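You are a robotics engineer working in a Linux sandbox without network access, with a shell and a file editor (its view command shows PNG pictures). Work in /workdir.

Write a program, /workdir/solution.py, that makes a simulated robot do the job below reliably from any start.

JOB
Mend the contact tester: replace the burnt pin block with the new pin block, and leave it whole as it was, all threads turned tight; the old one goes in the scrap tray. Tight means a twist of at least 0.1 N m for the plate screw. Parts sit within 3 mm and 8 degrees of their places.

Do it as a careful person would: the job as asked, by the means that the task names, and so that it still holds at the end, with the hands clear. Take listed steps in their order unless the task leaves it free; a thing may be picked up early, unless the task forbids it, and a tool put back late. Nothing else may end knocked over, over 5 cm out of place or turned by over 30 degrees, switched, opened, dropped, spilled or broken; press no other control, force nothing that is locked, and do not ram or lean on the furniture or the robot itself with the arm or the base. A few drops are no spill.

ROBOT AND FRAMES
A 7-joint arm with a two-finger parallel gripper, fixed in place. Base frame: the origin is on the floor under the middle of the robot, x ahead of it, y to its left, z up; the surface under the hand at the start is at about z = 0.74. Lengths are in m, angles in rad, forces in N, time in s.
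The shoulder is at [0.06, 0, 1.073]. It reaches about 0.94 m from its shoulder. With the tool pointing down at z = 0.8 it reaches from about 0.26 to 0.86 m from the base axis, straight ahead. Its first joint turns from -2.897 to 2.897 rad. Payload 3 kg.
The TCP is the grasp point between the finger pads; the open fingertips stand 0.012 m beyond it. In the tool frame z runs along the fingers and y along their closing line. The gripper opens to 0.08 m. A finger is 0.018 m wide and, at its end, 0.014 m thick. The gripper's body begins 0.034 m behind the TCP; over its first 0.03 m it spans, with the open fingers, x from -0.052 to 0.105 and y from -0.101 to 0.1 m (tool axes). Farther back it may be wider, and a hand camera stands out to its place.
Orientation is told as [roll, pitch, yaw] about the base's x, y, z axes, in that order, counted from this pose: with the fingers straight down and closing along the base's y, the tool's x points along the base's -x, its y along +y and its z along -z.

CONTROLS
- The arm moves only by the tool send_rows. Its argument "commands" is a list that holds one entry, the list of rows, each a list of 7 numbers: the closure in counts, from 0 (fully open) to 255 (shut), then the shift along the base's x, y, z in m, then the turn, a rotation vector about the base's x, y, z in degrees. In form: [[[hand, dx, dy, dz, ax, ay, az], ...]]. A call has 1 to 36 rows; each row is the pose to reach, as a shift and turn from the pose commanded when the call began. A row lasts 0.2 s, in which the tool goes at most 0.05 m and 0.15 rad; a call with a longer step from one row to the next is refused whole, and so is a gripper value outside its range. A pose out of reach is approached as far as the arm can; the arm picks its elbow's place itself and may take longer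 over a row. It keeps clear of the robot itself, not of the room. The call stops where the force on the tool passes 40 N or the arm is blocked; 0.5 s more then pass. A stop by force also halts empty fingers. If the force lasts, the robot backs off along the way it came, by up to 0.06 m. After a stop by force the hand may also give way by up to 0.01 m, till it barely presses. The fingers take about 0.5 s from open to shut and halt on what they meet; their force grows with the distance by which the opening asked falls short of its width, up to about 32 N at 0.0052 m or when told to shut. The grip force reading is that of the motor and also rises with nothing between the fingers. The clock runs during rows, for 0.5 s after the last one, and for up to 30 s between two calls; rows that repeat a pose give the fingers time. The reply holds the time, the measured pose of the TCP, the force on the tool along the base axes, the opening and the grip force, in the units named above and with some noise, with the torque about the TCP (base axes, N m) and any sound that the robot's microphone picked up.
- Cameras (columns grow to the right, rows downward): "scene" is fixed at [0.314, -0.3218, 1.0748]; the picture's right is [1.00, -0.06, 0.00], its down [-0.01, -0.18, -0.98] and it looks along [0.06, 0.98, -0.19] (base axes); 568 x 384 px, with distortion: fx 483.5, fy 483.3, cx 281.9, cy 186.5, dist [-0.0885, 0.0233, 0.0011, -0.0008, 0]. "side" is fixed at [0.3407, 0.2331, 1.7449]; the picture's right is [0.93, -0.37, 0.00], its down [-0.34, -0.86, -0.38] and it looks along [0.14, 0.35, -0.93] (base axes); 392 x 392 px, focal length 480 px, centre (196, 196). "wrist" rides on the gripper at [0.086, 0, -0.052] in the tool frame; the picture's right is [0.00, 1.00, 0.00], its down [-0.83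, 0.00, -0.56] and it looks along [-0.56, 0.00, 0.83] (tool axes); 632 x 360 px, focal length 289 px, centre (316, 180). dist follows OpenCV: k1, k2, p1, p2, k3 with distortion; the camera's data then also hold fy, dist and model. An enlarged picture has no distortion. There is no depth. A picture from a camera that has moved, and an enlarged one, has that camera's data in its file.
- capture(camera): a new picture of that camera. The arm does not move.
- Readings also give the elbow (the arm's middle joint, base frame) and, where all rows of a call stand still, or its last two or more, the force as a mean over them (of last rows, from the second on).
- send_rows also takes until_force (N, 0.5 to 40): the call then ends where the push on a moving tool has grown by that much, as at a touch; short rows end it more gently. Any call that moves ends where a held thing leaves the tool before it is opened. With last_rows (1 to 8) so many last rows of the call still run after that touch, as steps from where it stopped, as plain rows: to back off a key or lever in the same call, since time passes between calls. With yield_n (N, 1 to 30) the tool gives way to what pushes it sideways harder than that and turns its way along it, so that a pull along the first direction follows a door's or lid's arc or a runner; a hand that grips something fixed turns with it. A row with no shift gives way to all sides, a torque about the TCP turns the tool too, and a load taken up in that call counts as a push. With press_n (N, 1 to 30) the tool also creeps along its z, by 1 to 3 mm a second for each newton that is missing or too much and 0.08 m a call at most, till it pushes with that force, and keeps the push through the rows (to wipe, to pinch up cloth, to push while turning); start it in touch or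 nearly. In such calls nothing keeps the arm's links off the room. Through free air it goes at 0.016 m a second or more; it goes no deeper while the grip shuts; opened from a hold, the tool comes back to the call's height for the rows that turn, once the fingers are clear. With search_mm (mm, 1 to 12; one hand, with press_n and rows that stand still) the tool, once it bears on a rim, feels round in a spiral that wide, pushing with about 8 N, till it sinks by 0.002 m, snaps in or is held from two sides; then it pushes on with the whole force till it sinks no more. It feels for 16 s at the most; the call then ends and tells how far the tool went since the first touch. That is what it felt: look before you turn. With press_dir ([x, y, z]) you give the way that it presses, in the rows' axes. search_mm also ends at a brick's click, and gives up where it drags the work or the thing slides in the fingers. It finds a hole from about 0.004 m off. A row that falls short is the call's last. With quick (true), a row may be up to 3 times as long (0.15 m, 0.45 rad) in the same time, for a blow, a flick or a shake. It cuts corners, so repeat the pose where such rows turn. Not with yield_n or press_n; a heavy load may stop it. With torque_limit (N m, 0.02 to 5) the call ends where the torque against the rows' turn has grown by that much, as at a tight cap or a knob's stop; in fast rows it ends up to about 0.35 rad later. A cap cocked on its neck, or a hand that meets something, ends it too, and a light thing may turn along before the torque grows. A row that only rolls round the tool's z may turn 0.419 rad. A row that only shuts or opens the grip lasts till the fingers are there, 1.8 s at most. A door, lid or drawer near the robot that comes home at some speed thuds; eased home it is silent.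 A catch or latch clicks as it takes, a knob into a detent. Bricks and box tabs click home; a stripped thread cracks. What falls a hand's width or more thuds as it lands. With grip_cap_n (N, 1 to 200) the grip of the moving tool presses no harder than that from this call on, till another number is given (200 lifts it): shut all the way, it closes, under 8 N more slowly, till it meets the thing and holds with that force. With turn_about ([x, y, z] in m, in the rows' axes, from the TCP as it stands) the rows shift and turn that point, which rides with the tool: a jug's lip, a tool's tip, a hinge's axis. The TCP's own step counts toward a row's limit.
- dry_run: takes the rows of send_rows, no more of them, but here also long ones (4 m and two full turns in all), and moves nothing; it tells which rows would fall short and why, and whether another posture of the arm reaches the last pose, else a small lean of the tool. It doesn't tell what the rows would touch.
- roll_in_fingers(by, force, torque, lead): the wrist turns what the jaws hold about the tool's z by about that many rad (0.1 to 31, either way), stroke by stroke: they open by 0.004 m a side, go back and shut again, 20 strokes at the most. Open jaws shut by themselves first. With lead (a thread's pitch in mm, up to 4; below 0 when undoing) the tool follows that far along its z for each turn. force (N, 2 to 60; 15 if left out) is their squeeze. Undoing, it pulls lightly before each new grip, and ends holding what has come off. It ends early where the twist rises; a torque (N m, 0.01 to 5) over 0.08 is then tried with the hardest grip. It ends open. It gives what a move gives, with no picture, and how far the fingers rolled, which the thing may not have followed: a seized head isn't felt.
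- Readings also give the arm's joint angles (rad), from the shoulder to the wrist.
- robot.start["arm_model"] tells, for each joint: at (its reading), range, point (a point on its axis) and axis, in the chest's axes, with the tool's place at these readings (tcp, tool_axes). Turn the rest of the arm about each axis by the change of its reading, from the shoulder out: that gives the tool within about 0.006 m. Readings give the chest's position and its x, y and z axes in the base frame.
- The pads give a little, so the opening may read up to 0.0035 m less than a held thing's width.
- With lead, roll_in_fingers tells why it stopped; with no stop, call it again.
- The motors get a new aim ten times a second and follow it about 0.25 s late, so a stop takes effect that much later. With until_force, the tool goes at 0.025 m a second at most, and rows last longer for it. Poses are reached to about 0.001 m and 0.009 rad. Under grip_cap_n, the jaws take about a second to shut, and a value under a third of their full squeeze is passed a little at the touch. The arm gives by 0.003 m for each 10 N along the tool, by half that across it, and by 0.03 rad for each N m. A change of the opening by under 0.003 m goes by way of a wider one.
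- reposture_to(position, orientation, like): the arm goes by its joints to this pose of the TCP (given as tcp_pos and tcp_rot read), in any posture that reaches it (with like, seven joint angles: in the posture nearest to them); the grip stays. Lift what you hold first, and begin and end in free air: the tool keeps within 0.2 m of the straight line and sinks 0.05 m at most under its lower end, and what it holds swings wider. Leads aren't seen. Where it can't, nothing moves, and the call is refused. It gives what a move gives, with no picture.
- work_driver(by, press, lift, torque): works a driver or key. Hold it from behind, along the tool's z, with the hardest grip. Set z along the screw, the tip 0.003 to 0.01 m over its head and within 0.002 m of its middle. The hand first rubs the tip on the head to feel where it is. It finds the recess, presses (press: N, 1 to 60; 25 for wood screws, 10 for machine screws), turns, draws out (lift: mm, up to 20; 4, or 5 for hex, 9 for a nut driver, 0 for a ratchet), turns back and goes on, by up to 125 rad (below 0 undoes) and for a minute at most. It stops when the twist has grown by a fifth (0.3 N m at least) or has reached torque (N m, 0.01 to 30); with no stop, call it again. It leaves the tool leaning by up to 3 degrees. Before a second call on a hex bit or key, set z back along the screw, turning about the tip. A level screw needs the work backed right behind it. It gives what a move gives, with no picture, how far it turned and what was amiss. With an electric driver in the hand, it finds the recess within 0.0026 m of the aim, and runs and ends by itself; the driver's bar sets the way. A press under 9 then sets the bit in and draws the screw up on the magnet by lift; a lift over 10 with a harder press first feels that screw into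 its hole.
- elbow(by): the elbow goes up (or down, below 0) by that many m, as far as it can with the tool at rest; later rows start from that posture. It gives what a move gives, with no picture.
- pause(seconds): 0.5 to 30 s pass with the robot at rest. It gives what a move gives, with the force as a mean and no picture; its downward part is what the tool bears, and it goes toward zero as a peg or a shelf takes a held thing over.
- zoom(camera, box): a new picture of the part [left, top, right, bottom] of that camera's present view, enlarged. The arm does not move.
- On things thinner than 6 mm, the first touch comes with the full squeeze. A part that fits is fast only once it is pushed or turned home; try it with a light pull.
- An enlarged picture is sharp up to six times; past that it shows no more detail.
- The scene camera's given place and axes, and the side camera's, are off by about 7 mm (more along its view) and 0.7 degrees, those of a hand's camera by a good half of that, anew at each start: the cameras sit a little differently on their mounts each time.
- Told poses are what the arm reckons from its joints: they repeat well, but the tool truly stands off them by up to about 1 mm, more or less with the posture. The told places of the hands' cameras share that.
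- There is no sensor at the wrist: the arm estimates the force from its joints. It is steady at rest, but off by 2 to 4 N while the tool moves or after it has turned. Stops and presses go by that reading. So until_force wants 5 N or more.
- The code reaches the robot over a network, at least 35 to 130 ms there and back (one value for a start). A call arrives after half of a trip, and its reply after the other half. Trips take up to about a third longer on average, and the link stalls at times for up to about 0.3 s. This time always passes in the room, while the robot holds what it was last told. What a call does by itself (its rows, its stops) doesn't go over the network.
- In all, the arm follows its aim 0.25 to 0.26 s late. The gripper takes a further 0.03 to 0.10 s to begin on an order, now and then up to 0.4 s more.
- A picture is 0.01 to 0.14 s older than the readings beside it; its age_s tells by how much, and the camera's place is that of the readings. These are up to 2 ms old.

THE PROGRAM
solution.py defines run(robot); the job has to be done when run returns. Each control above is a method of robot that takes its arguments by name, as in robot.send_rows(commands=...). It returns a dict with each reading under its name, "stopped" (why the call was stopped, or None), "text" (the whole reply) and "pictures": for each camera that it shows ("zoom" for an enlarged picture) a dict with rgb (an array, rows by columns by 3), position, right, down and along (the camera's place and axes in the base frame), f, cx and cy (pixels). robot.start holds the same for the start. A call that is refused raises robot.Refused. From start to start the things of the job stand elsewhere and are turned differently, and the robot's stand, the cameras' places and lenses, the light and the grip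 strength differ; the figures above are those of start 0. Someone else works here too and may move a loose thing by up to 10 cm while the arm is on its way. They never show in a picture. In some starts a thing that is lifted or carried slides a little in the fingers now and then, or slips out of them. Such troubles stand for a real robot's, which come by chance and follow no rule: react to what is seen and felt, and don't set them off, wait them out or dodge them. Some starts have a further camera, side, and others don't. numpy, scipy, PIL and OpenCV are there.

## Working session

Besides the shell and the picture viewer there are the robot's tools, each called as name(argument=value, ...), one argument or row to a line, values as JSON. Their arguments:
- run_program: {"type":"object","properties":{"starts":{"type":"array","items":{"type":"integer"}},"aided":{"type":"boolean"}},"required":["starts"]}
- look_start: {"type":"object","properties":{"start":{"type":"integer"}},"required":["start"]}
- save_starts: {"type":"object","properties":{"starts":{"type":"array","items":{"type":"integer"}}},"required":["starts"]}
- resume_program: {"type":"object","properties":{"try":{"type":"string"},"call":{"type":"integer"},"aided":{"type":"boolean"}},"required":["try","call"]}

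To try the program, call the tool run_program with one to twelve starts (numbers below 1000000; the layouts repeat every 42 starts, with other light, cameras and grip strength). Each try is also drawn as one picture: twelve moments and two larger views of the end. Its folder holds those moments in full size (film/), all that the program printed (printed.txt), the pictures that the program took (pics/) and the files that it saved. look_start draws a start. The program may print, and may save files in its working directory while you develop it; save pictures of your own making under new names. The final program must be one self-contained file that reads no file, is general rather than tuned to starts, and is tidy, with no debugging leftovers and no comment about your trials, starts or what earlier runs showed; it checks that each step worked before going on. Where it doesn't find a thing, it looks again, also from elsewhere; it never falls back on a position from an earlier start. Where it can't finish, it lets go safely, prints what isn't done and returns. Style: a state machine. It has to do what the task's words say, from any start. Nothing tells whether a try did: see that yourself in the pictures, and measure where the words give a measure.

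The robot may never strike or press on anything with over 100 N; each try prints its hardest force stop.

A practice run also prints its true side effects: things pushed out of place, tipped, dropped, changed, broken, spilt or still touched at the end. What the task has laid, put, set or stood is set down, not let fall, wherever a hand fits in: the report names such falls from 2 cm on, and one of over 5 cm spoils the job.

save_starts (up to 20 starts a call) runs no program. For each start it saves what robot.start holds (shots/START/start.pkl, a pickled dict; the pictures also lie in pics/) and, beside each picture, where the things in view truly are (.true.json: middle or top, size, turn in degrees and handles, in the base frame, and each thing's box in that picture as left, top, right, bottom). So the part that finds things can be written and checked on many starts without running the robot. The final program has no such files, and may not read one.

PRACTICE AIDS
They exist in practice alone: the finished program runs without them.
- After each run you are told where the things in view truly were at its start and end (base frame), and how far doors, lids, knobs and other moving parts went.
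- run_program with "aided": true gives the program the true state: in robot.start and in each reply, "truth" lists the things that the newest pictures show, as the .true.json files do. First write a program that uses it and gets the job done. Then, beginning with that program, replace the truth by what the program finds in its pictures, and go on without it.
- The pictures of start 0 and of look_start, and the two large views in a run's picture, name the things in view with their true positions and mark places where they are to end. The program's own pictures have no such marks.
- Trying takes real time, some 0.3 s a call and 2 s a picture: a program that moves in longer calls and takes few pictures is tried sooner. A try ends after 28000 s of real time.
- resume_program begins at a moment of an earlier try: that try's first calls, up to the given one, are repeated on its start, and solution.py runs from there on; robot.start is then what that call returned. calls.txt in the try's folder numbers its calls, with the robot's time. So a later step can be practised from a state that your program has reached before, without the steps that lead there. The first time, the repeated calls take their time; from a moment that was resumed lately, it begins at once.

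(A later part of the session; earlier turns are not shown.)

```bash
cd /workdir; cat dev/xlib.py; cat dev/meas.py; cat summ.py mont.py
```

```text
import numpy as np, cv2, pickle
from scipy.spatial.transform import Rotation as Rot
np.set_printoptions(precision=4,suppress=True,linewidth=200)
R0=np.diag([-1.,1,-1])
def Rz(a): return Rot.from_euler('z',a,degrees=True).as_matrix()
def Ry(a): return Rot.from_euler('y',a,degrees=True).as_matrix()
class X:
    def __init__(s,robot,c,yaw,g=0):
        s.rb=robot; s.c=np.array([*c,0.]); s.F=Rz(yaw); s.g=g; s.sync(robot.start)
    def sync(s,r):
        s.p=s.F.T@(np.array(r['tcp_pos'])-s.c); s.R=s.F.T@Rot.from_euler('xyz',r['tcp_rot']).as_matrix()@R0
    def show(s,r,tag=''):
        p=s.F.T@(np.array(r['tcp_pos'])-s.c)
        e=Rot.from_matrix(s.F.T@Rot.from_euler('xyz',r['tcp_rot']).as_matrix()).as_euler('xyz',degrees=True)
        ex={k:v for k,v in r.items() if k[:7]!='stopped' and k not in ['stopped','text','time_s','tcp_pos','tcp_rot','ft_force','wrist_torque','opening','grip_force','joint angles','elbow',"joints allow a turn about the tool's z of",'chest position','chest axes','stops so far','mean force','truth','pictures']}
        tx=[l for l in r['text'].split('\n') if l.split(':')[0] not in r]
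        print(tag,r['time_s'],p,np.round(e,1),'F',np.round(s.F.T@r['ft_force'],1),'T',r['wrist_torque'][2],'o',r['opening'],r['grip_force'],(r['stopped'] or '')[:90],ex or '',tx or '')
    def go(s,p=None,R=None,g=None,v=.04,hold=1,tag='',**kw):
        p=s.p if p is None else np.array(p,float); R=s.R if R is None else R
        if g is not None: s.g=g
        d=s.F@(p-s.p); w=s.F@Rot.from_matrix(R@s.R.T).as_rotvec()
        n=int(max(np.linalg.norm(d)/v,np.linalg.norm(w)/.13))+1
        n=min(n,36-hold)
        rows=[[s.g,*(d*(i+1)/n),*np.degrees(w*(i+1)/n)] for i in range(n)]
        rows=[[float(x) for x in q] for q in rows+rows[-1:]*hold]
        r=s.rb.send_rows(commands=[rows],**kw); s.p=p;s.R=R
        if r['stopped'] or 'press_n' in kw: s.sync(r)
        s.show(r,tag); return r
    def by(s,d,**kw): return s.go(s.p+np.array(d),**kw)
    def ori(s,yaw,tilt=0): return Rz(yaw)@Ry(-tilt)@R0
    def aim(s,cam,tgt):
        cam=np.array(cam);d=np.array(tgt)-cam
        R=s.ori(np.degrees(np.arctan2(d[1],d[0])),np.degrees(np.arctan2(np.hypot(d[0],d[1]),-d[2]))-34.3)
        return s.go(cam-R@np.array([.086,0,-.052]),R)
    def save(s,name,z,r):
        z=dict(z);z['truth']=r.get('truth');z['c']=s.c;z['F']=s.F
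        pickle.dump(z,open(name+'.pkl','wb'));cv2.imwrite(name+'.png',z['rgb'][...,::-1])
    def shot(s,name,tgt=None,k=1,cam='wrist'):
        if tgt is None:
            r=s.rb.capture(camera=cam);return s.save(name,r['pictures'][cam],r)
        if cam=='wrist':
            q=s.R.T@(np.array(tgt)-s.p)-[.086,0,-.052]
            q=np.array([[0,1,0],[-.826,0,-.564],[-.564,0,.826]])@q
            x,y=316+289.1*q[0]/q[2],180+289.1*q[1]/q[2];W,H=632,360
        else:
            c=s.rb.capture(camera=cam)['pictures'][cam];q=s.c+s.F@np.array(tgt)-c['position']
            x,y=c['cx']+c['f']*(q@c['right'])/(q@c['along']),c['cy']+c['f']*(q@c['down'])/(q@c['along']);H,W=c['rgb'].shape[:2]
        w,h=W/k/2,H/k/2
        x=np.clip(x,w,W-w);y=np.clip(y,h,H-h)
        r=s.rb.zoom(camera=cam,box=[int(round(t)) for t in(x-w,y-h,x+w,y+h)]);s.save(name,r['pictures']['zoom'],r)
def tr(x,*names):
    r=x.rb.capture(camera='wrist')
    for t in r.get('truth') or []:
        if any(n in t['name'] for n in names) and 'centre' in t: print('   ',t['name'][:20],x.F.T@(np.array(t['centre'])-x.c),{k:t[k] for k in('yaw','tilt','now') if k in t})
import sys,pickle,glob,json
exec(open('/workdir/src/00_head.py').read()+open('/workdir/src/10_shape.py').read())
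from scipy.optimize import least_squares
np.set_printoptions(precision=4,suppress=True,linewidth=200)
class V:
    def __init__(s,f):
        d=pickle.load(open(f,'rb'));s.rgb=d['rgb'];s.f=d['f'];s.c=np.array([d['cx'],d['cy']])-.5;s.truth=d['truth'];s.name=f.split('/')[-1][:-4]
        T=np.eye(4);U,_,W=np.linalg.svd(np.c_[d['right'],d['down'],d['along']]);T[:3,:3]=U@W;T[:3,3]=d['position']
        B=np.eye(4);B[:3,:3]=d['F'];B[:3,3]=d['c'];s.T=inv(B)@T;s.B=B
        s.im=cv2.GaussianBlur(np.sqrt(s.rgb.astype(np.float32)+8),(0,0),.8)
    def proj(s,P,cal):
        q=apply(inv(s.T@nudge(cal)),P);return s.c+s.f*q[...,:2]/q[...,2:]
    def back(s,px,cal,val,ax=2):
        T=s.T@nudge(cal);d=T[:3,:3]@np.r_[(np.array(px)-s.c)/s.f,1];return T[:3,3]+d*(val-T[ax,3])/d[ax]
def tri(obs,cal):
    r=least_squares(lambda p:np.concatenate([v.proj(p,cal)-px for v,px in obs]),obs[0][0].back(obs[0][1],cal,.8));return np.round(r.x*1000,1),np.round(np.abs(r.fun).max(),1)
def samples(v,scene,cal,occ=(),vis=True):
    eye=(v.T@nudge(cal))[:3,3];P=[];T=[];M=[]
    for sh,po in scene:
        p,t,m=sh.edges(apply(inv(po),eye));P.append(apply(po,p));T.append(t@po[:3,:3].T);M.append(m)
    P=np.vstack(P);T=np.vstack(T);M=np.concatenate(M);q=v.proj(P,cal)
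    if not vis: return q
    for sh,po in list(scene)+list(occ): M&=~sh.hides(apply(inv(po),eye),apply(inv(po),P))
    t=unit(v.proj(P+T*1e-4,cal)-q);h,w=v.rgb.shape[:2]
    M&=(q[:,0]>3)&(q[:,1]>3)&(q[:,0]<w-4)&(q[:,1]<h-4)&(apply(inv(v.T),P)[:,2]>.01)
    return q,t,M
def measure(v,q,t,L):
    n=np.c_[-t[:,1],t[:,0]];s=np.arange(-L-1,L+1.1,.5)
    pr=0
    for o in(-2,-1,0,1,2):
        g=(q[:,None]+n[:,None]*s[None,:,None]+t[:,None]*o).astype(np.float32)
        pr=pr+cv2.remap(v.im,g[...,0],g[...,1],cv2.INTER_CUBIC,borderMode=cv2.BORDER_REPLICATE)/5
    pr=pr**2/20
    d=norm(pr[:,2:]-pr[:,:-2]);s=s[2:-2];a,b,c=d[:,:-2],d[:,1:-1],d[:,2:]
    sc=np.where((b>a)&(b>=c)&(b>.12),np.sqrt(b)*np.exp(-(s/L)**2*1.5),0);k=sc.argmax(1);i=np.arange(len(q))
    off=s[k]+.25*(a-c)[i,k]/np.minimum((a-2*b+c)[i,k],-1e-6)
    return q+n*off[:,None],n,sc[i,k]>0
class Fix(Shape):
    def _count(s,l,least): return 24 if least>2 else 14
def fit(views,fn,p0,free,Ls=(12,8,5,3,3,2),occ=lambda v:(),sig=5):
    """fn(p,view)->(scene,cal); p dict"""
    p=dict(p0)
    def upd(x): return {**p,**dict(zip(free,x))}
    x0=np.array([p0[k] for k in free],float)
    for L in Ls:
        ob=[]
        for v in views:
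            sc,cal=fn(p,v);q,t,M=samples(v,sc,cal,occ(v));i=np.flatnonzero(M)
            if len(i)==0: continue
            m,n,ok=measure(v,q[i],t[i],L);ob.append((v,i[ok],m[ok],n[ok]))
        def res(x):
            pp=upd(x);return np.concatenate([((samples(v,*fn(pp,v),vis=False)[i]-m)*n).sum(1) for v,i,m,n in ob])
        x=np.array([p[k] for k in free],float);r=res(x);J=np.stack([(res(x+e*.01)-r)/.01 for e in np.eye(len(x))],1);dx=np.zeros(len(x))
        J[np.abs(J).max(1)>60]=0
        for _ in range(12):
            w=1/(1+((r+J@dx)/(L/4))**2)**2;H=J.T@(J*w[:,None])+np.eye(len(x))/sig**2
            dx=-np.linalg.solve(H,J.T@(w*r)+(x-x0)/sig**2)
        p=upd(x+dx)
    r=res(x+dx);print('n',len(r),'med',np.round(np.median(np.abs(r)),2),{k:round(float(p[k]),2) for k in free})
    return p
def draw(views,fn,p,occ=lambda v:(),n=3,sc=1,out='m'):
    ims=[]
    for v in views:
        im=cv2.resize(v.rgb[...,::-1],None,fx=sc,fy=sc,interpolation=cv2.INTER_CUBIC);q,t,M=samples(v,*fn(p,v),occ(v))
        for a in (q[M]+.5)*sc-.5: cv2.circle(im,tuple(np.round(a*8).astype(int)),7,(255,0,255),-1,cv2.LINE_AA,3)
        cv2.putText(im,v.name,(3,12),0,.4,(0,255,255));ims.append(im)
    while len(ims)%n: ims.append(ims[0]*0)
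    cv2.imwrite(f'/workdir/pics/{out}.png',np.vstack([np.hstack(ims[i:i+n]) for i in range(0,len(ims),n)]))
def P6(p,k): return np.array([p.get(k+a,0)*MM for a in 'xyz']+[p.get(k+a,0)*DEG for a in 'abc'])
def K(k,s='xyzabc'): return [k+a for a in s]
def Z(*ks): return {a:0 for k in ks for a in k}
def load(run): return {v.name:v for v in map(V,sorted(glob.glob(f'/workdir/runs/{run}*/*.pkl')))}
import pickle,json,glob,numpy as np,os
for s in range(42):
    if not os.path.exists(f'shots/{s}'): continue
    d=pickle.load(open(f'shots/{s}/start.pkl','rb'))
    T={}
    for f in glob.glob(f'shots/{s}/pics/*.true.json'):
        for t in json.load(open(f))['things']:
            T[t['name']]=t
    o=f"{s} tcp{np.round(d['tcp_pos'],2)} r{d['tcp_rot'][2]:.2f} {''.join(k[:2] for k in d['pictures'])} "
    for n in ['nest plate','burnt pin block','new pin block','scrap tray']:
        t=T.get(n)
        if t: o+=f"|{n[:5]} {t.get('centre',t.get('top'))} {t['yaw']} "
    o+=str([T[n]['size'] for n in ['nest plate','keeper plate'] if n in T])
    o+=str([k for k in T if k not in ['nest plate','burnt pin block','new pin block','scrap tray','keeper plate','brass spacer']])
    print(o)
import sys,cv2,numpy as np
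# mont.py out ncols scale files...
out,n,sc=sys.argv[1],int(sys.argv[2]),float(sys.argv[3])
ims=[cv2.imread(f) for f in sys.argv[4:]]
ims=[cv2.resize(i,None,fx=sc,fy=sc,interpolation=cv2.INTER_AREA if sc<1 else cv2.INTER_CUBIC) for i in ims]
h=max(i.shape[0] for i in ims);w=max(i.shape[1] for i in ims)
G=np.zeros((h*((len(ims)+n-1)//n),w*n,3),np.uint8)
for k,(i,f) in enumerate(zip(ims,sys.argv[4:])):
    cv2.putText(i,f.split('/')[-1][:-4],(3,12),0,.4,(0,255,255),1)
    G[k//n*h:k//n*h+i.shape[0],k%n*w:k%n*w+i.shape[1]]=i
cv2.imwrite('/workdir/pics/'+out+'.png',G)
```

```bash
cd /workdir; cat dev/m4.py; cat solution.py | tail -40; python summ.py; ls runs/004_start37 runs/007_start37 runs/008_start37
```

```text
from meas import *
from m2 import tester
A=load('004');Bv=load('012');C=load('007');D=load('005')
for w,k in((A,'1'),(Bv,'2'),(C,'1'),(D,'1')):
    for v in w.values(): v.k=k
p=pickle.load(open('p2.pkl','rb'))
for a in 'xyzabc': p['C1'+a]=p['C'+a];p['C2'+a]=0;p['T1'+a]=p['T'+a];p['T2'+a]=0
p.update(bl=100,bw=55,fx=9,fz=12,fy=9,fo=14,fo2=14.5,fh=-10)
d=pickle.load(open('../shots/0/start.pkl','rb'));w=d['pictures']['wrist']
Ms=[]
for s in range(40):
    d=pickle.load(open(f'../shots/{s}/start.pkl','rb'));w=d['pictures']['wrist'];R=Rotation.from_euler('xyz',d['tcp_rot']).as_matrix()@np.diag([-1,1,-1.])
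    Ms.append(np.c_[R.T@w['right'],R.T@w['down'],R.T@w['along'],R.T@(w['position']-d['tcp_pos'])])
print(np.mean(Ms,0).round(5),np.std(Ms,0).max())
MO=np.eye(4);MO[:3]=np.mean(Ms,0)
class Lines:
    def __init__(s,L): L=np.array(L,float)*MM;t=np.linspace(.1,.9,14)[:,None];s.P=np.vstack([a+(b-a)*t for a,b in L]);s.T=np.repeat(unit(L[:,1]-L[:,0]),14,0)
    def edges(s,e): return s.P,s.T,np.ones(len(s.P),bool)
    def hides(s,e,P): return np.zeros(len(P),bool)
import functools
keys='nw g0 g1 g2 g3 gi go gh e0 e1 ew eh p0 p1 pi po ph bl bw br'.split()
tc=functools.lru_cache(50)(lambda *a:tester(dict(zip(keys,a))))
def fn(p,v):
    cal=P6(p,'C'+v.k)
    if v.name=='closed':
        x=p['fx'];return [(Lines([((x,-13,p['fz']),(x,13,p['fz']))]+[((x,s*p['fy'],p['fz']),(x,s*p['fy'],-8)) for s in(-1,1)]),v.T@inv(MO))],cal
    return [(tc(*[p[k] for k in keys]),nudge(P6(p,'T'+v.k)))],cal
if __name__=='__main__':
  vs=[Bv[f'cal{i}'] for i in range(5)]
  p=fit([Bv['open']]+vs,fn,p,K('C2')+K('T2','xyzc'),Ls=(20,16,12,8,5,3,2))
  p=fit([Bv['open']]+vs+[A[f'cal{i}'] for i in range(6)]+[A['t0']],fn,p,K('C2')+K('T2','xyzc')+K('C1')+K('T1','xyzc')+keys[:-1],Ls=(4,2))
  for v in (A['closed'],Bv['closed']):
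    q=fit([v],fn,p,['fz','fy'],Ls=(25,12,6))
    v2=V('/workdir/runs/004_start37/closed.pkl');v2.T=MO
  print([np.round(v2.back(px,P6(p,'C1'),.009,0)*1000,1) for px in[(195,107),(237,109),(388,109),(433,111),(227,241),(398,242),(175,241),(449,245),(160,243),(70,358)]])
  pickle.dump(p,open('p4.pkl','wb'))
  draw([A['closed'],Bv['closed'],Bv['cal2']],fn,p)
            r=s.rb.capture(camera=cam);return s.save(name,r['pictures'][cam],r)
        if cam=='wrist':
            q=s.R.T@(np.array(tgt)-s.p)-[.086,0,-.052]
            q=np.array([[0,1,0],[-.826,0,-.564],[-.564,0,.826]])@q
            x,y=316+289.1*q[0]/q[2],180+289.1*q[1]/q[2];W,H=632,360
        else:
            c=s.rb.capture(camera=cam)['pictures'][cam];q=s.c+s.F@np.array(tgt)-c['position']
            x,y=c['cx']+c['f']*(q@c['right'])/(q@c['along']),c['cy']+c['f']*(q@c['down'])/(q@c['along']);H,W=c['rgb'].shape[:2]
        w,h=W/k/2,H/k/2
        x=np.clip(x,w,W-w);y=np.clip(y,h,H-h)
        r=s.rb.zoom(camera=cam,box=[int(round(t)) for t in(x-w,y-h,x+w,y+h)]);s.save(name,r['pictures']['zoom'],r)
def tr(x,*names):
    r=x.rb.capture(camera='wrist')
    for t in r.get('truth') or []:
        if any(n in t['name'] for n in names) and 'centre' in t: print('   ',t['name'][:20],x.F.T@(np.array(t['centre'])-x.c),{k:t[k] for k in('yaw','tilt','now') if k in t})
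def run(robot):
    x=X(robot,(0.5848,0.5777),-45,g=0)
    def wd(p,R):
        q=R.T@(x.F.T@(np.array([.06,0,1.073])-x.c)-p)-[0,0,-.207];return np.hypot(np.hypot(q[0],q[1])-.088,q[2])
    x.go((0,-.3,1.15),x.ori(90));x.shot('over0')
    for v in (-.01,0,.01,.015,.02,.025,.03):
        p=np.array([0,v,.9]);r=robot.dry_run(commands=[[[0,*map(float,x.F@(p-x.p)),0,0,0]]]);print(round(wd(p,x.R),4),r['text'][:150],[k for k in r])
    x.go(g=255,hold=3);x.shot('closed',x.p,3);x.go(g=0,hold=3);x.shot('open',x.p,1.7)
    x.go((0,-.03,1.02))
    for i,(yaw,z) in enumerate([(180,.99),(135,.93),(90,.89),(45,.93),(0,.89)]):
        x.go(R=x.ori(yaw));x.go((0,-.01,z)); x.shot(f'cal{i}',(0,0,.828),1.5)
    x.go((0,-.06,1.0));x.go((.1,-.06,1.0),x.ori(90))
    x.go((.2025,-.06,1.0),x.ori(90,55),g=255)
    x.go((.2025,-.0,.8485))
    x.go((.2025,.018,.8485))
    r=x.go((.2025,.036,.8485),v=.002,hold=0,tag='push')
    x.go((.2025,-.02,.86))
    x.go((.2025,-.02,1.0),x.ori(90,28),g=0);x.shot('d0',(.2025,.07,.89),1.3)
    x.go((.2025,.05,.99)); r=x.go((.2025,.071,.946),v=.01);print(wd(x.p,x.R),r['joint angles']);x.go(g=255,hold=3);x.shot('g0')
    r=x.go((.2025,.071,1.03),v=.01);print(wd(x.p,x.R),r['joint angles']);x.go((.17,.03,1.06));x.shot('g1',x.p-[0,0,.07],1.5);x.shot('g2',x.p-[0,0,.14],4)
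    tr(x,'electric')
    u=.072
    x.go((u,-.03,1.06));x.shot('g3',(u,0,.832),4); x.go((u,0,1.06));x.go((u,0,.832+.2+.002));x.go(hold=3,tag='still');tr(x,'electric')
    for n in (5,5,12,12,12,12,12,12,12,12): x.go(hold=7,press_n=n,press_dir=[0,0,-1],tag=f'press{n}')
    x.by((0,0,.02),v=.004);tr(x,'electric','plate screw')
0 tcp[0.06 0.46 1.06] r0.00 scwrsi |nest  [0.514, 0.578, 0.831] -45.0 |burnt [0.53, 0.561, 0.798] -45.0 |new p [0.287, 0.607, 0.758] 144.0 |scrap [0.613, 0.394, 0.744] -49.0 [[0.172, 0.058, 0.025], [0.172, 0.04, 0.008]][]
1 tcp[0.38 0.06 1.12] r0.00 scwrsi |nest  [0.585, 0.507, 0.831] -45.0 |burnt [0.601, 0.491, 0.798] -45.0 |new p [0.348, 0.459, 0.758] -174.0 |scrap [0.684, 0.323, 0.744] -49.0 [[0.172, 0.058, 0.025], [0.172, 0.04, 0.008]]['plate screw']
2 tcp[0.39 0.12 1.11] r-0.00 scwrsi |nest  [0.549, 0.613, 0.831] -45.0 |burnt [0.566, 0.596, 0.798] -45.0 |new p [0.378, 0.622, 0.758] -88.0 |scrap [0.648, 0.429, 0.744] -49.0 [[0.172, 0.058, 0.025], [0.172, 0.04, 0.008]]['plate screw']
3 tcp[-0.01  0.48  1.1 ] r0.00 scwrsi |nest  [0.479, 0.542, 0.831] -45.0 |burnt [0.495, 0.526, 0.798] -45.0 |new p [0.302, 0.466, 0.758] -41.0 |scrap [0.404, 0.453, 0.744] 22.0 [[0.172, 0.058, 0.025], [0.172, 0.04, 0.008]][]
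4 tcp[0.14 0.43 1.03] r0.00 scwrsi |nest  [0.585, 0.578, 0.831] -45.0 |burnt [0.601, 0.561, 0.798] -45.0 |new p [0.516, 0.537, 0.758] -7.0 |scrap [0.684, 0.394, 0.744] -49.0 [[0.172, 0.058, 0.025], [0.172, 0.04, 0.008]]['plate screw']
5 tcp[0.21 0.46 1.06] r-0.01 scwrsi |nest  [0.549, 0.472, 0.831] -45.0 |burnt [0.566, 0.455, 0.798] -45.0 |new p [0.675, 0.515, 0.758] 125.0 |scrap [0.648, 0.288, 0.744] -49.0 [[0.172, 0.058, 0.025], [0.172, 0.04, 0.008]]['plate screw', 'screw stand']
6 tcp[0.41 0.07 1.09] r0.00 scwrsi |nest  [0.549, 0.613, 0.831] -45.0 |burnt [0.566, 0.596, 0.798] -45.0 |new p [0.406, 0.649, 0.758] 167.0 |scrap [0.648, 0.429, 0.744] -49.0 [[0.172, 0.058, 0.025], [0.172, 0.04, 0.008]]['plate screw']
7 tcp[ 0.45 -0.03  1.02] r-0.00 scwrsi |nest  [0.514, 0.436, 0.831] -45.0 |burnt [0.531, 0.42, 0.798] -45.0 |new p [0.43, 0.639, 0.758] -157.0 |scrap [0.491, 0.32, 0.752] 143.0 [[0.172, 0.058, 0.025], [0.172, 0.04, 0.008]][]
8 tcp[0.33 0.36 1.11] r0.00 scwrsi |nest  [0.514, 0.578, 0.831] -45.0 |burnt [0.531, 0.561, 0.798] -45.0 |new p [0.421, 0.548, 0.758] -162.0 |scrap [0.613, 0.394, 0.744] -49.0 [[0.172, 0.058, 0.025], [0.172, 0.04, 0.008]]['plate screw', 'electric cross screwdriver']
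9 tcp[0.33 0.38 1.07] r0.00 scwrsi |nest  [0.479, 0.613, 0.831] -45.0 |burnt [0.495, 0.596, 0.798] -45.0 |new p [0.389, 0.492, 0.758] 17.0 |scrap [0.578, 0.429, 0.752] -49.0 [[0.172, 0.058, 0.025], [0.172, 0.04, 0.008]]['plate screw', 'electric cross screwdriver', 'way bar (green end pushed in: it drives in; red: o']
10 tcp[0.32 0.46 1.1 ] r0.00 scwrsi |nest  [0.479, 0.542, 0.831] -45.0 |burnt [0.495, 0.526, 0.798] -45.0 |new p [0.267, 0.712, 0.758] 42.0 |scrap [0.306, 0.525, 0.752] -140.0 [[0.172, 0.058, 0.025], [0.172, 0.04, 0.008]]['plate screw', 'electric cross screwdriver', 'way bar (green end pushed in: it drives in; red: o', 'screw stand']
11 tcp[0.41 0.23 1.1 ] r0.00 scwrsi |nest  [0.443, 0.578, 0.831] -45.0 |burnt [0.46, 0.561, 0.798] -45.0 |new p [0.277, 0.663, 0.758] 147.0 |scrap [0.542, 0.394, 0.752] -49.0 [[0.172, 0.058, 0.025], [0.172, 0.04, 0.008]]['plate screw', 'electric cross screwdriver', 'cross screwdriver', 'way bar (green end pushed in: it drives in; red: o']
12 tcp[0.33 0.37 1.06] r0.00 scwrsi |nest  [0.585, 0.507, 0.831] -45.0 |burnt [0.601, 0.491, 0.798] -45.0 |new p [0.345, 0.488, 0.758] -96.0 |scrap [0.684, 0.323, 0.744] -49.0 [[0.172, 0.058, 0.025], [0.172, 0.04, 0.008]]['plate screw']
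13 tcp[0.43 0.1  1.03] r0.00 scwrsi |nest  [0.514, 0.507, 0.831] -45.0 |burnt [0.531, 0.49, 0.798] -45.0 |new p [0.337, 0.462, 0.758] -148.0 |scrap [0.613, 0.323, 0.752] -49.0 [[0.172, 0.058, 0.025], [0.172, 0.04, 0.008]]['plate screw', 'electric cross screwdriver']
14 tcp[0.43 0.03 1.08] r0.00 scwrsi |nest  [0.479, 0.542, 0.831] -45.0 |new p [0.378, 0.526, 0.758] 133.0 |scrap [0.578, 0.359, 0.744] -49.0 [[0.172, 0.058, 0.025], [0.172, 0.04, 0.008]]['plate screw']
15 tcp[0.43 0.21 1.05] r0.00 scwrsi |nest  [0.514, 0.578, 0.831] -45.0 |burnt [0.53, 0.561, 0.798] -45.0 |new p [0.334, 0.677, 0.758] -72.0 |scrap [0.613, 0.394, 0.752] -49.0 [[0.172, 0.058, 0.025], [0.172, 0.04, 0.008]]['plate screw', 'electric cross screwdriver', 'way bar (green end pushed in: it drives in; red: o', 'cross screwdriver']
16 tcp[0.14 0.39 1.1 ] r0.00 scwrsi |nest  [0.514, 0.648, 0.831] -45.0 |burnt [0.531, 0.632, 0.798] -45.0 |new p [0.249, 0.778, 0.758] 135.0 |scrap [0.613, 0.465, 0.744] -49.0 [[0.172, 0.058, 0.025], [0.172, 0.04, 0.008]]['plate screw']
17 tcp[0.4  0.08 1.07] r0.00 scwrsi |nest  [0.443, 0.578, 0.831] -45.0 |burnt [0.46, 0.561, 0.798] -45.0 |new p [0.374, 0.468, 0.758] -58.0 |scrap [0.542, 0.394, 0.744] -49.0 [[0.172, 0.058, 0.025], [0.172, 0.04, 0.008]][]
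18 tcp[0.41 0.26 1.06] r0.00 scwrsi |nest  [0.514, 0.578, 0.831] -45.0 |burnt [0.53, 0.561, 0.798] -45.0 |new p [0.564, 0.65, 0.758] -91.0 |scrap [0.613, 0.394, 0.752] -49.0 [[0.172, 0.058, 0.025], [0.172, 0.04, 0.008]]['plate screw', 'electric cross screwdriver', 'way bar (green end pushed in: it drives in; red: o', 'cross screwdriver']
19 tcp[0.13 0.51 1.05] r0.00 scwrsi |nest  [0.585, 0.578, 0.831] -45.0 |burnt [0.601, 0.561, 0.798] -45.0 |new p [0.358, 0.714, 0.758] 179.0 |scrap [0.562, 0.45, 0.744] 46.0 [[0.172, 0.058, 0.025], [0.172, 0.04, 0.008]]['plate screw']
20 tcp[0.08 0.44 1.13] r0.00 scwrsi |nest  [0.479, 0.613, 0.831] -45.0 |burnt [0.495, 0.596, 0.798] -45.0 |new p [0.413, 0.577, 0.758] -138.0 |scrap [0.578, 0.429, 0.744] -49.0 [[0.172, 0.058, 0.025], [0.172, 0.04, 0.008]]['plate screw']
21 tcp[0.37 0.27 1.13] r0.00 scwrsi |nest  [0.514, 0.649, 0.831] -45.0 |burnt [0.53, 0.632, 0.798] -45.0 |new p [0.443, 0.587, 0.758] 155.0 |scrap [0.613, 0.465, 0.744] -49.0 [[0.172, 0.058, 0.025], [0.172, 0.04, 0.008]]['plate screw']
22 tcp[0.48 0.08 1.07] r0.00 scwrsi |nest  [0.479, 0.542, 0.831] -45.0 |burnt [0.495, 0.526, 0.798] -45.0 |new p [0.263, 0.768, 0.758] -32.0 |scrap [0.578, 0.359, 0.752] -49.0 [[0.172, 0.058, 0.025], [0.172, 0.04, 0.008]]['electric cross screwdriver', 'cross screwdriver']
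23 tcp[0.41 0.36 1.05] r0.00 scwrsi |nest  [0.443, 0.578, 0.831] -45.0 |burnt [0.46, 0.561, 0.798] -45.0 |new p [0.271, 0.543, 0.758] -105.0 |scrap [0.359, 0.492, 0.752] 148.0 [[0.172, 0.058, 0.025], [0.172, 0.04, 0.008]]['plate screw', 'electric cross screwdriver', 'way bar (green end pushed in: it drives in; red: o', 'cross screwdriver', 'electric cross screwdriver shaft']
24 tcp[0.39 0.13 1.07] r0.00 scwrsi |nest  [0.549, 0.543, 0.831] -45.0 |burnt [0.566, 0.526, 0.798] -45.0 |new p [0.394, 0.549, 0.758] 83.0 |scrap [0.48, 0.465, 0.744] 124.0 [[0.172, 0.058, 0.025], [0.172, 0.04, 0.008]]['plate screw']
25 tcp[0.05 0.48 1.07] r0.00 scwrsi |nest  [0.372, 0.578, 0.831] -45.0 |burnt [0.389, 0.561, 0.798] -45.0 |new p [0.351, 0.483, 0.758] 75.0 |scrap [0.48, 0.44, 0.744] -118.0 [[0.172, 0.058, 0.025], [0.172, 0.04, 0.008]]['plate screw']
26 tcp[0.23 0.43 1.05] r0.00 scwrsi |nest  [0.514, 0.649, 0.831] -45.0 |burnt [0.53, 0.632, 0.798] -45.0 |new p [0.341, 0.697, 0.758] 117.0 |scrap [0.613, 0.465, 0.744] -49.0 [[0.172, 0.058, 0.025], [0.172, 0.04, 0.008]]['plate screw']
27 tcp[0.4  0.09 1.12] r-0.00 scwrsi |nest  [0.479, 0.542, 0.831] -45.0 |burnt [0.495, 0.526, 0.798] -45.0 |new p [0.236, 0.72, 0.758] 91.0 |scrap [0.578, 0.359, 0.744] -49.0 [[0.172, 0.058, 0.025], [0.172, 0.04, 0.008]]['plate screw']
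28 tcp[0.5  0.2  1.09] r0.00 scwrsi |nest  [0.722, -0.005, 0.831] -90.0 |burnt [0.722, -0.028, 0.798] -90.0 |new p [0.525, 0.005, 0.758] 178.0 |scrap [0.615, 0.012, 0.752] 103.0 [[0.172, 0.058, 0.025], [0.172, 0.04, 0.008]]['plate screw', 'screw stand']
29 tcp[0.05 0.51 1.06] r0.00 scwrsi |nest  [0.514, 0.507, 0.831] -45.0 |burnt [0.531, 0.49, 0.798] -45.0 |new p [0.377, 0.559, 0.758] -128.0 |scrap [0.613, 0.323, 0.744] -49.0 [[0.172, 0.058, 0.025], [0.172, 0.04, 0.008]]['plate screw']
30 tcp[0.47 0.22 1.12] r-0.00 scwrsi |nest  [0.585, 0.507, 0.831] -45.0 |burnt [0.601, 0.49, 0.798] -45.0 |new p [0.428, 0.545, 0.758] 130.0 |scrap [0.684, 0.323, 0.752] -49.0 [[0.172, 0.058, 0.025], [0.172, 0.04, 0.008]]['plate screw', 'electric cross screwdriver', 'way bar (green end pushed in: it drives in; red: o']
31 tcp[0.09 0.5  1.09] r-0.00 scwrsi |nest  [0.514, 0.436, 0.831] -45.0 |burnt [0.531, 0.42, 0.798] -45.0 |new p [0.252, 0.56, 0.758] 64.0 |scrap [0.613, 0.252, 0.744] -49.0 [[0.172, 0.058, 0.025], [0.172, 0.04, 0.008]][]
32 tcp[0.15 0.47 1.08] r0.00 scwrsi |nest  [0.585, 0.578, 0.831] -45.0 |burnt [0.601, 0.561, 0.798] -45.0 |new p [0.331, 0.64, 0.758] 16.0 |scrap [0.684, 0.394, 0.744] -49.0 [[0.172, 0.058, 0.025], [0.172, 0.04, 0.008]][]
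33 tcp[0.39 0.06 1.08] r0.00 scwrsi |nest  [0.514, 0.507, 0.831] -45.0 |burnt [0.53, 0.491, 0.798] -45.0 |new p [0.368, 0.468, 0.758] 79.0 |scrap [0.613, 0.323, 0.744] -49.0 [[0.172, 0.058, 0.025], [0.172, 0.04, 0.008]]['plate screw']
34 tcp[0.15 0.49 1.08] r0.00 scwrsi |nest  [0.443, 0.578, 0.831] -45.0 |burnt [0.46, 0.561, 0.798] -45.0 |new p [0.525, 0.616, 0.758] 144.0 |scrap [0.419, 0.448, 0.752] 111.0 [[0.172, 0.058, 0.025], [0.172, 0.04, 0.008]]['plate screw']
35 tcp[-0.    0.39  1.04] r0.00 scwrsi |nest  [0.443, 0.507, 0.831] -45.0 |burnt [0.46, 0.491, 0.798] -45.0 |new p [0.134, 0.5, 0.758] 177.0 |scrap [0.542, 0.323, 0.744] -49.0 [[0.172, 0.058, 0.025], [0.172, 0.04, 0.008]]['plate screw']
36 tcp[0.32 0.46 1.08] r0.00 scwrsi |nest  [0.514, 0.507, 0.831] -45.0 |burnt [0.531, 0.49, 0.798] -45.0 |new p [0.409, 0.505, 0.758] -108.0 |scrap [0.613, 0.323, 0.744] -49.0 [[0.172, 0.058, 0.025], [0.172, 0.04, 0.008]]['plate screw', 'screw stand', 'electric cross screwdriver', 'way bar (green end pushed in: it drives in; red: o']
37 tcp[0.41 0.26 1.04] r0.00 scwrsi |nest  [0.514, 0.436, 0.831] -45.0 |burnt [0.531, 0.42, 0.798] -45.0 |new p [0.346, 0.375, 0.758] -100.0 |scrap [0.613, 0.252, 0.752] -49.0 [[0.172, 0.058, 0.025], [0.172, 0.04, 0.008]]['plate screw', 'electric cross screwdriver', 'way bar (green end pushed in: it drives in; red: o', 'electric cross screwdriver shaft', 'cross screwdriver', 'leaflet']
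38 tcp[0.41 0.04 1.07] r-0.00 scwrsi |nest  [0.822, 0.145, 0.831] -90.0 |burnt [0.822, 0.121, 0.798] -90.0 |new p [0.944, 0.075, 0.758] 93.0 |scrap [0.762, -0.055, 0.744] -94.0 [[0.172, 0.058, 0.025], [0.172, 0.04, 0.008]][]
39 tcp[0.37 0.42 1.04] r0.00 scwrsi |nest  [0.585, 0.578, 0.831] -45.0 |burnt [0.601, 0.561, 0.798] -45.0 |new p [0.5, 0.549, 0.758] 113.0 |scrap [0.674, 0.435, 0.752] -134.0 [[0.172, 0.058, 0.025], [0.172, 0.04, 0.008]]['plate screw', 'electric cross screwdriver', 'screw stand', 'way bar (green end pushed in: it drives in; red: o']
runs/004_start37:
b0.pkl
b0.png
b1.pkl
b1.png
cal0.pkl
cal0.png
cal1.pkl
cal1.png
cal2.pkl
cal2.png
cal3.pkl
cal3.png
cal4.pkl
cal4.png
cal5.pkl
cal5.png
calls.txt
closed.pkl
closed.png
d0.pkl
d0.png
d1.pkl
d1.png
d2.pkl
d2.png
d2w.pkl
d2w.png
d3.pkl
d3.png
d3w.pkl
d3w.png
d4.pkl
d4.png
d4w.pkl
d4w.png
d5.pkl
d5.png
d5w.pkl
d5w.png
film
film.png
hand0.pkl
hand0.png
hand1.pkl
hand1.png
open.pkl
open.png
over0.pkl
over0.png
pics
printed.txt
s0.pkl
s0.png
s1.pkl
s1.png
solution.py
t0.pkl
t0.png
t1.pkl
t1.png

runs/007_start37:
a0.pkl
a0.png
a1.pkl
a1.png
a2.pkl
a2.png
calls.txt
e0.pkl
e0.png
e1.pkl
e1.png
e2.pkl
e2.png
e3.pkl
e3.png
e4.pkl
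e4.png
e5.pkl
e5.png
e6.pkl
e6.png
e7.pkl
e7.png
e8.pkl
e8.png
e9.pkl
e9.png
film
film.png
k0.pkl
k0.png
k1.pkl
k1.png
k2.pkl
k2.png
k3.pkl
k3.png
k3s.pkl
k3s.png
k4.pkl
k4.png
pics
printed.txt
solution.py
sp0a.pkl
sp0a.png
sp0b.pkl
sp0b.png
sp0c.pkl
sp0c.png
sp0d.pkl
sp0d.png
sp1a.pkl
sp1a.png
sp1b.pkl
sp1b.png
sp1c.pkl
sp1c.png
sp1d.pkl
sp1d.png

runs/008_start37:
brass0.pkl
brass0.png
brass1.pkl
brass1.png
calls.txt
film
film.png
h-0.072a.pkl
h-0.072a.png
h-0.072b.pkl
h-0.072b.png
h0.072a.pkl
h0.072a.png
h0.072b.pkl
h0.072b.png
keeper0.pkl
keeper0.png
keeper1.pkl
keeper1.png
new0.pkl
new0.png
new1.pkl
new1.png
pics
plate0.pkl
plate0.png
plate1.pkl
plate1.png
printed.txt
solution.py
spacer0.pkl
spacer0.png
spacer1.pkl
spacer1.png
```

View /workdir/start0/pics/000_wrist.png

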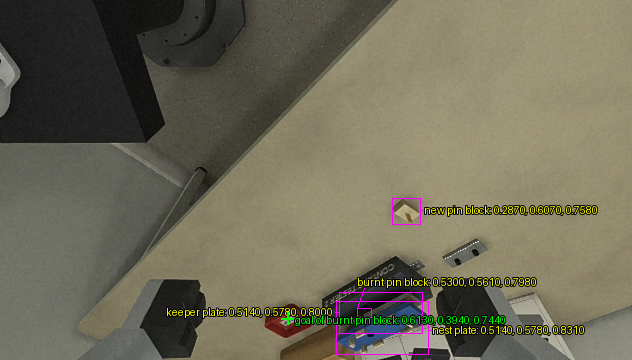

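View /workdir/start0/pics/000_scene.png

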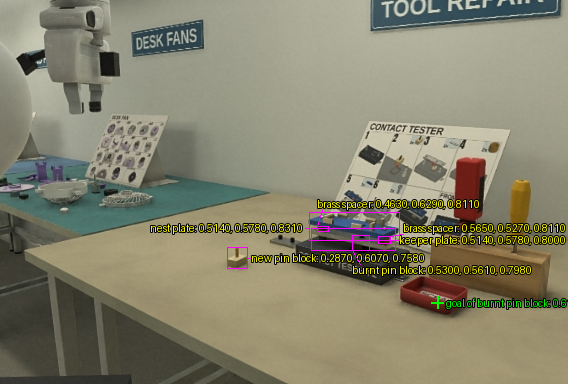

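```bash
cd /workdir; cat dev/m2.py | head -30; python mont.py a 3 1 runs/004_start37/over0.png runs/012_start4/over0.png runs/012_start4/open.png runs/012_start4/cal1.png runs/012_start4/cal2.png runs/012_start4/cal4.png runs/012_start4/d0.png runs/012_start4/g1.png runs/012_start4/closed.png; python mont.py b 3 1 runs/008_start37/{new0,new1,keeper0,keeper1,spacer0,spacer1,plate0,plate1,h0.072a}.png
```

```text
from meas import *
W=load('004')
p=dict(Z(K('C'),K('T'),K('D'),K('S'),K('B')),Cx=.5,Cy=-1.7,Cz=-1,Ca=-.12,Cb=-.3,Cc=-.4,nw=28,g0=14.8,g1=37.5,g2=-50.7,g3=-28,gi=25,go=29,gh=837,e0=-59,e1=-55,ew=16.5,eh=837,p0=54,p1=59,pi=14.5,po=24.5,ph=843,bl=98,bw=55,br=2,
 r0=149.5,r1=339,r2=35,r3=105,rh=810,hx=202.2,hy=69,hr=5,hx2=288,hy2=70,dw=18,dd=21,d0=110,d1=220,dr=4,nr=14,n0=94,sr=3,b0=-32,b1=22,bz=102,bh=5,bt=4,
 sl=36,sw=18,sh=6,sx=16,so=4.3,si=3,st=18,srr=1,Bh=15,Br=1,Bl=12,Bw=18)
def tester(p):
    bx=[(-86,86,-p['nw'],p['nw'],818,828,0),(p['e0'],p['e1'],-p['ew'],p['ew'],828,p['eh'],0),(-86,86,-20,20,796,804,0),(-p['bl'],p['bl'],-p['bw'],p['bw'],740,780,p['br'])]
    for a,b,i,o,h in [('g0','g1','gi','go','gh'),('g2','g3','gi','go','gh'),('p0','p1','pi','po','ph')]:
        bx+=[(p[a],p[b],p[i],p[o],828,p[h],0),(p[a],p[b],-p[o],-p[i],828,p[h],0)]
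    return Fix(bx,[(72,0,10,804,818),(-72,0,10,804,818)])
def fn(p,v):
    T=nudge(P6(p,'T'));sc=[(tester(p),T)]
    if v.name[0]=='d':
        sc+=[(Fix([(p['r0'],p['r1'],p['r2'],p['r3'],740,p['rh'],0)],rings=[(p['hx'],p['hy'],p['hr'],p['rh'],1)]),T)]
        sc+=[(Fix([(-p['dw'],p['dw'],-p['dd'],p['dd'],p['d0'],p['d1'],p['dr']),(-p['bt'],p['bt'],p['b0'],p['b1'],p['bz']-p['bh'],p['bz']+p['bh'],1)],[(0,0,p['nr'],p['n0'],112),(0,0,p['sr'],60,90)]),T@shift(.2025,.0705,.746)@nudge(P6(p,'D')))]
    if v.name[0]=='s':
        sc+=[(Fix([(-p['sl'],p['sl'],-p['sw'],p['sw'],0,p['sh'],p['srr'])],[(s*p['sx'],0,p['so'],p['sh'],p['st']) for s in(-1,1)],[(s*p['sx'],0,p['si'],p['st'],1) for s in(-1,1)]),T@shift(-.195,.03,.74)@nudge(P6(p,'S')))]
    if v.name[0]=='b':
        sc=[(Fix([(-p['Bl'],p['Bl'],-p['Bw'],p['Bw'],0,p['Bh'],p['Br'])]),flat(-.076,-.162,.74,-55*DEG)@nudge(P6(p,'B')))]
    return sc,P6(p,'C')
p['Da']=.5
if __name__=='__main__':
    vs=[W[f'cal{i}'] for i in range(6)]+[W['t0']]
    p=fit(vs,fn,p,K('C')+K('T','xyzc'),Ls=(8,5))
    p=fit(vs,fn,p,K('C')+K('T','xyzc')+'nw g0 g1 g2 g3 gi go gh e0 e1 ew eh p0 p1 pi po ph bl bw'.split(),Ls=(8,5,3,2))
    ds=[W[k] for k in 'd0 d1 d2 d3 d4 d5'.split()]
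    p=fit(ds,fn,p,K('D','xyabc')+'r0 r1 r2 r3 rh hx hy hr dw dd d0 d1 nr sr b0 b1 bz bh bt'.split(),Ls=(20,12,8,5,3,2))
    p=fit([W['s0'],W['s1']],fn,p,K('S','xyc')+'sl sw sh sx so si st'.split())
    p=fit([W['b0'],W['b1']],fn,p,K('B','xyc')+'Bl Bw Bh'.split())
    pickle.dump(p,open('p2.pkl','wb'))
```

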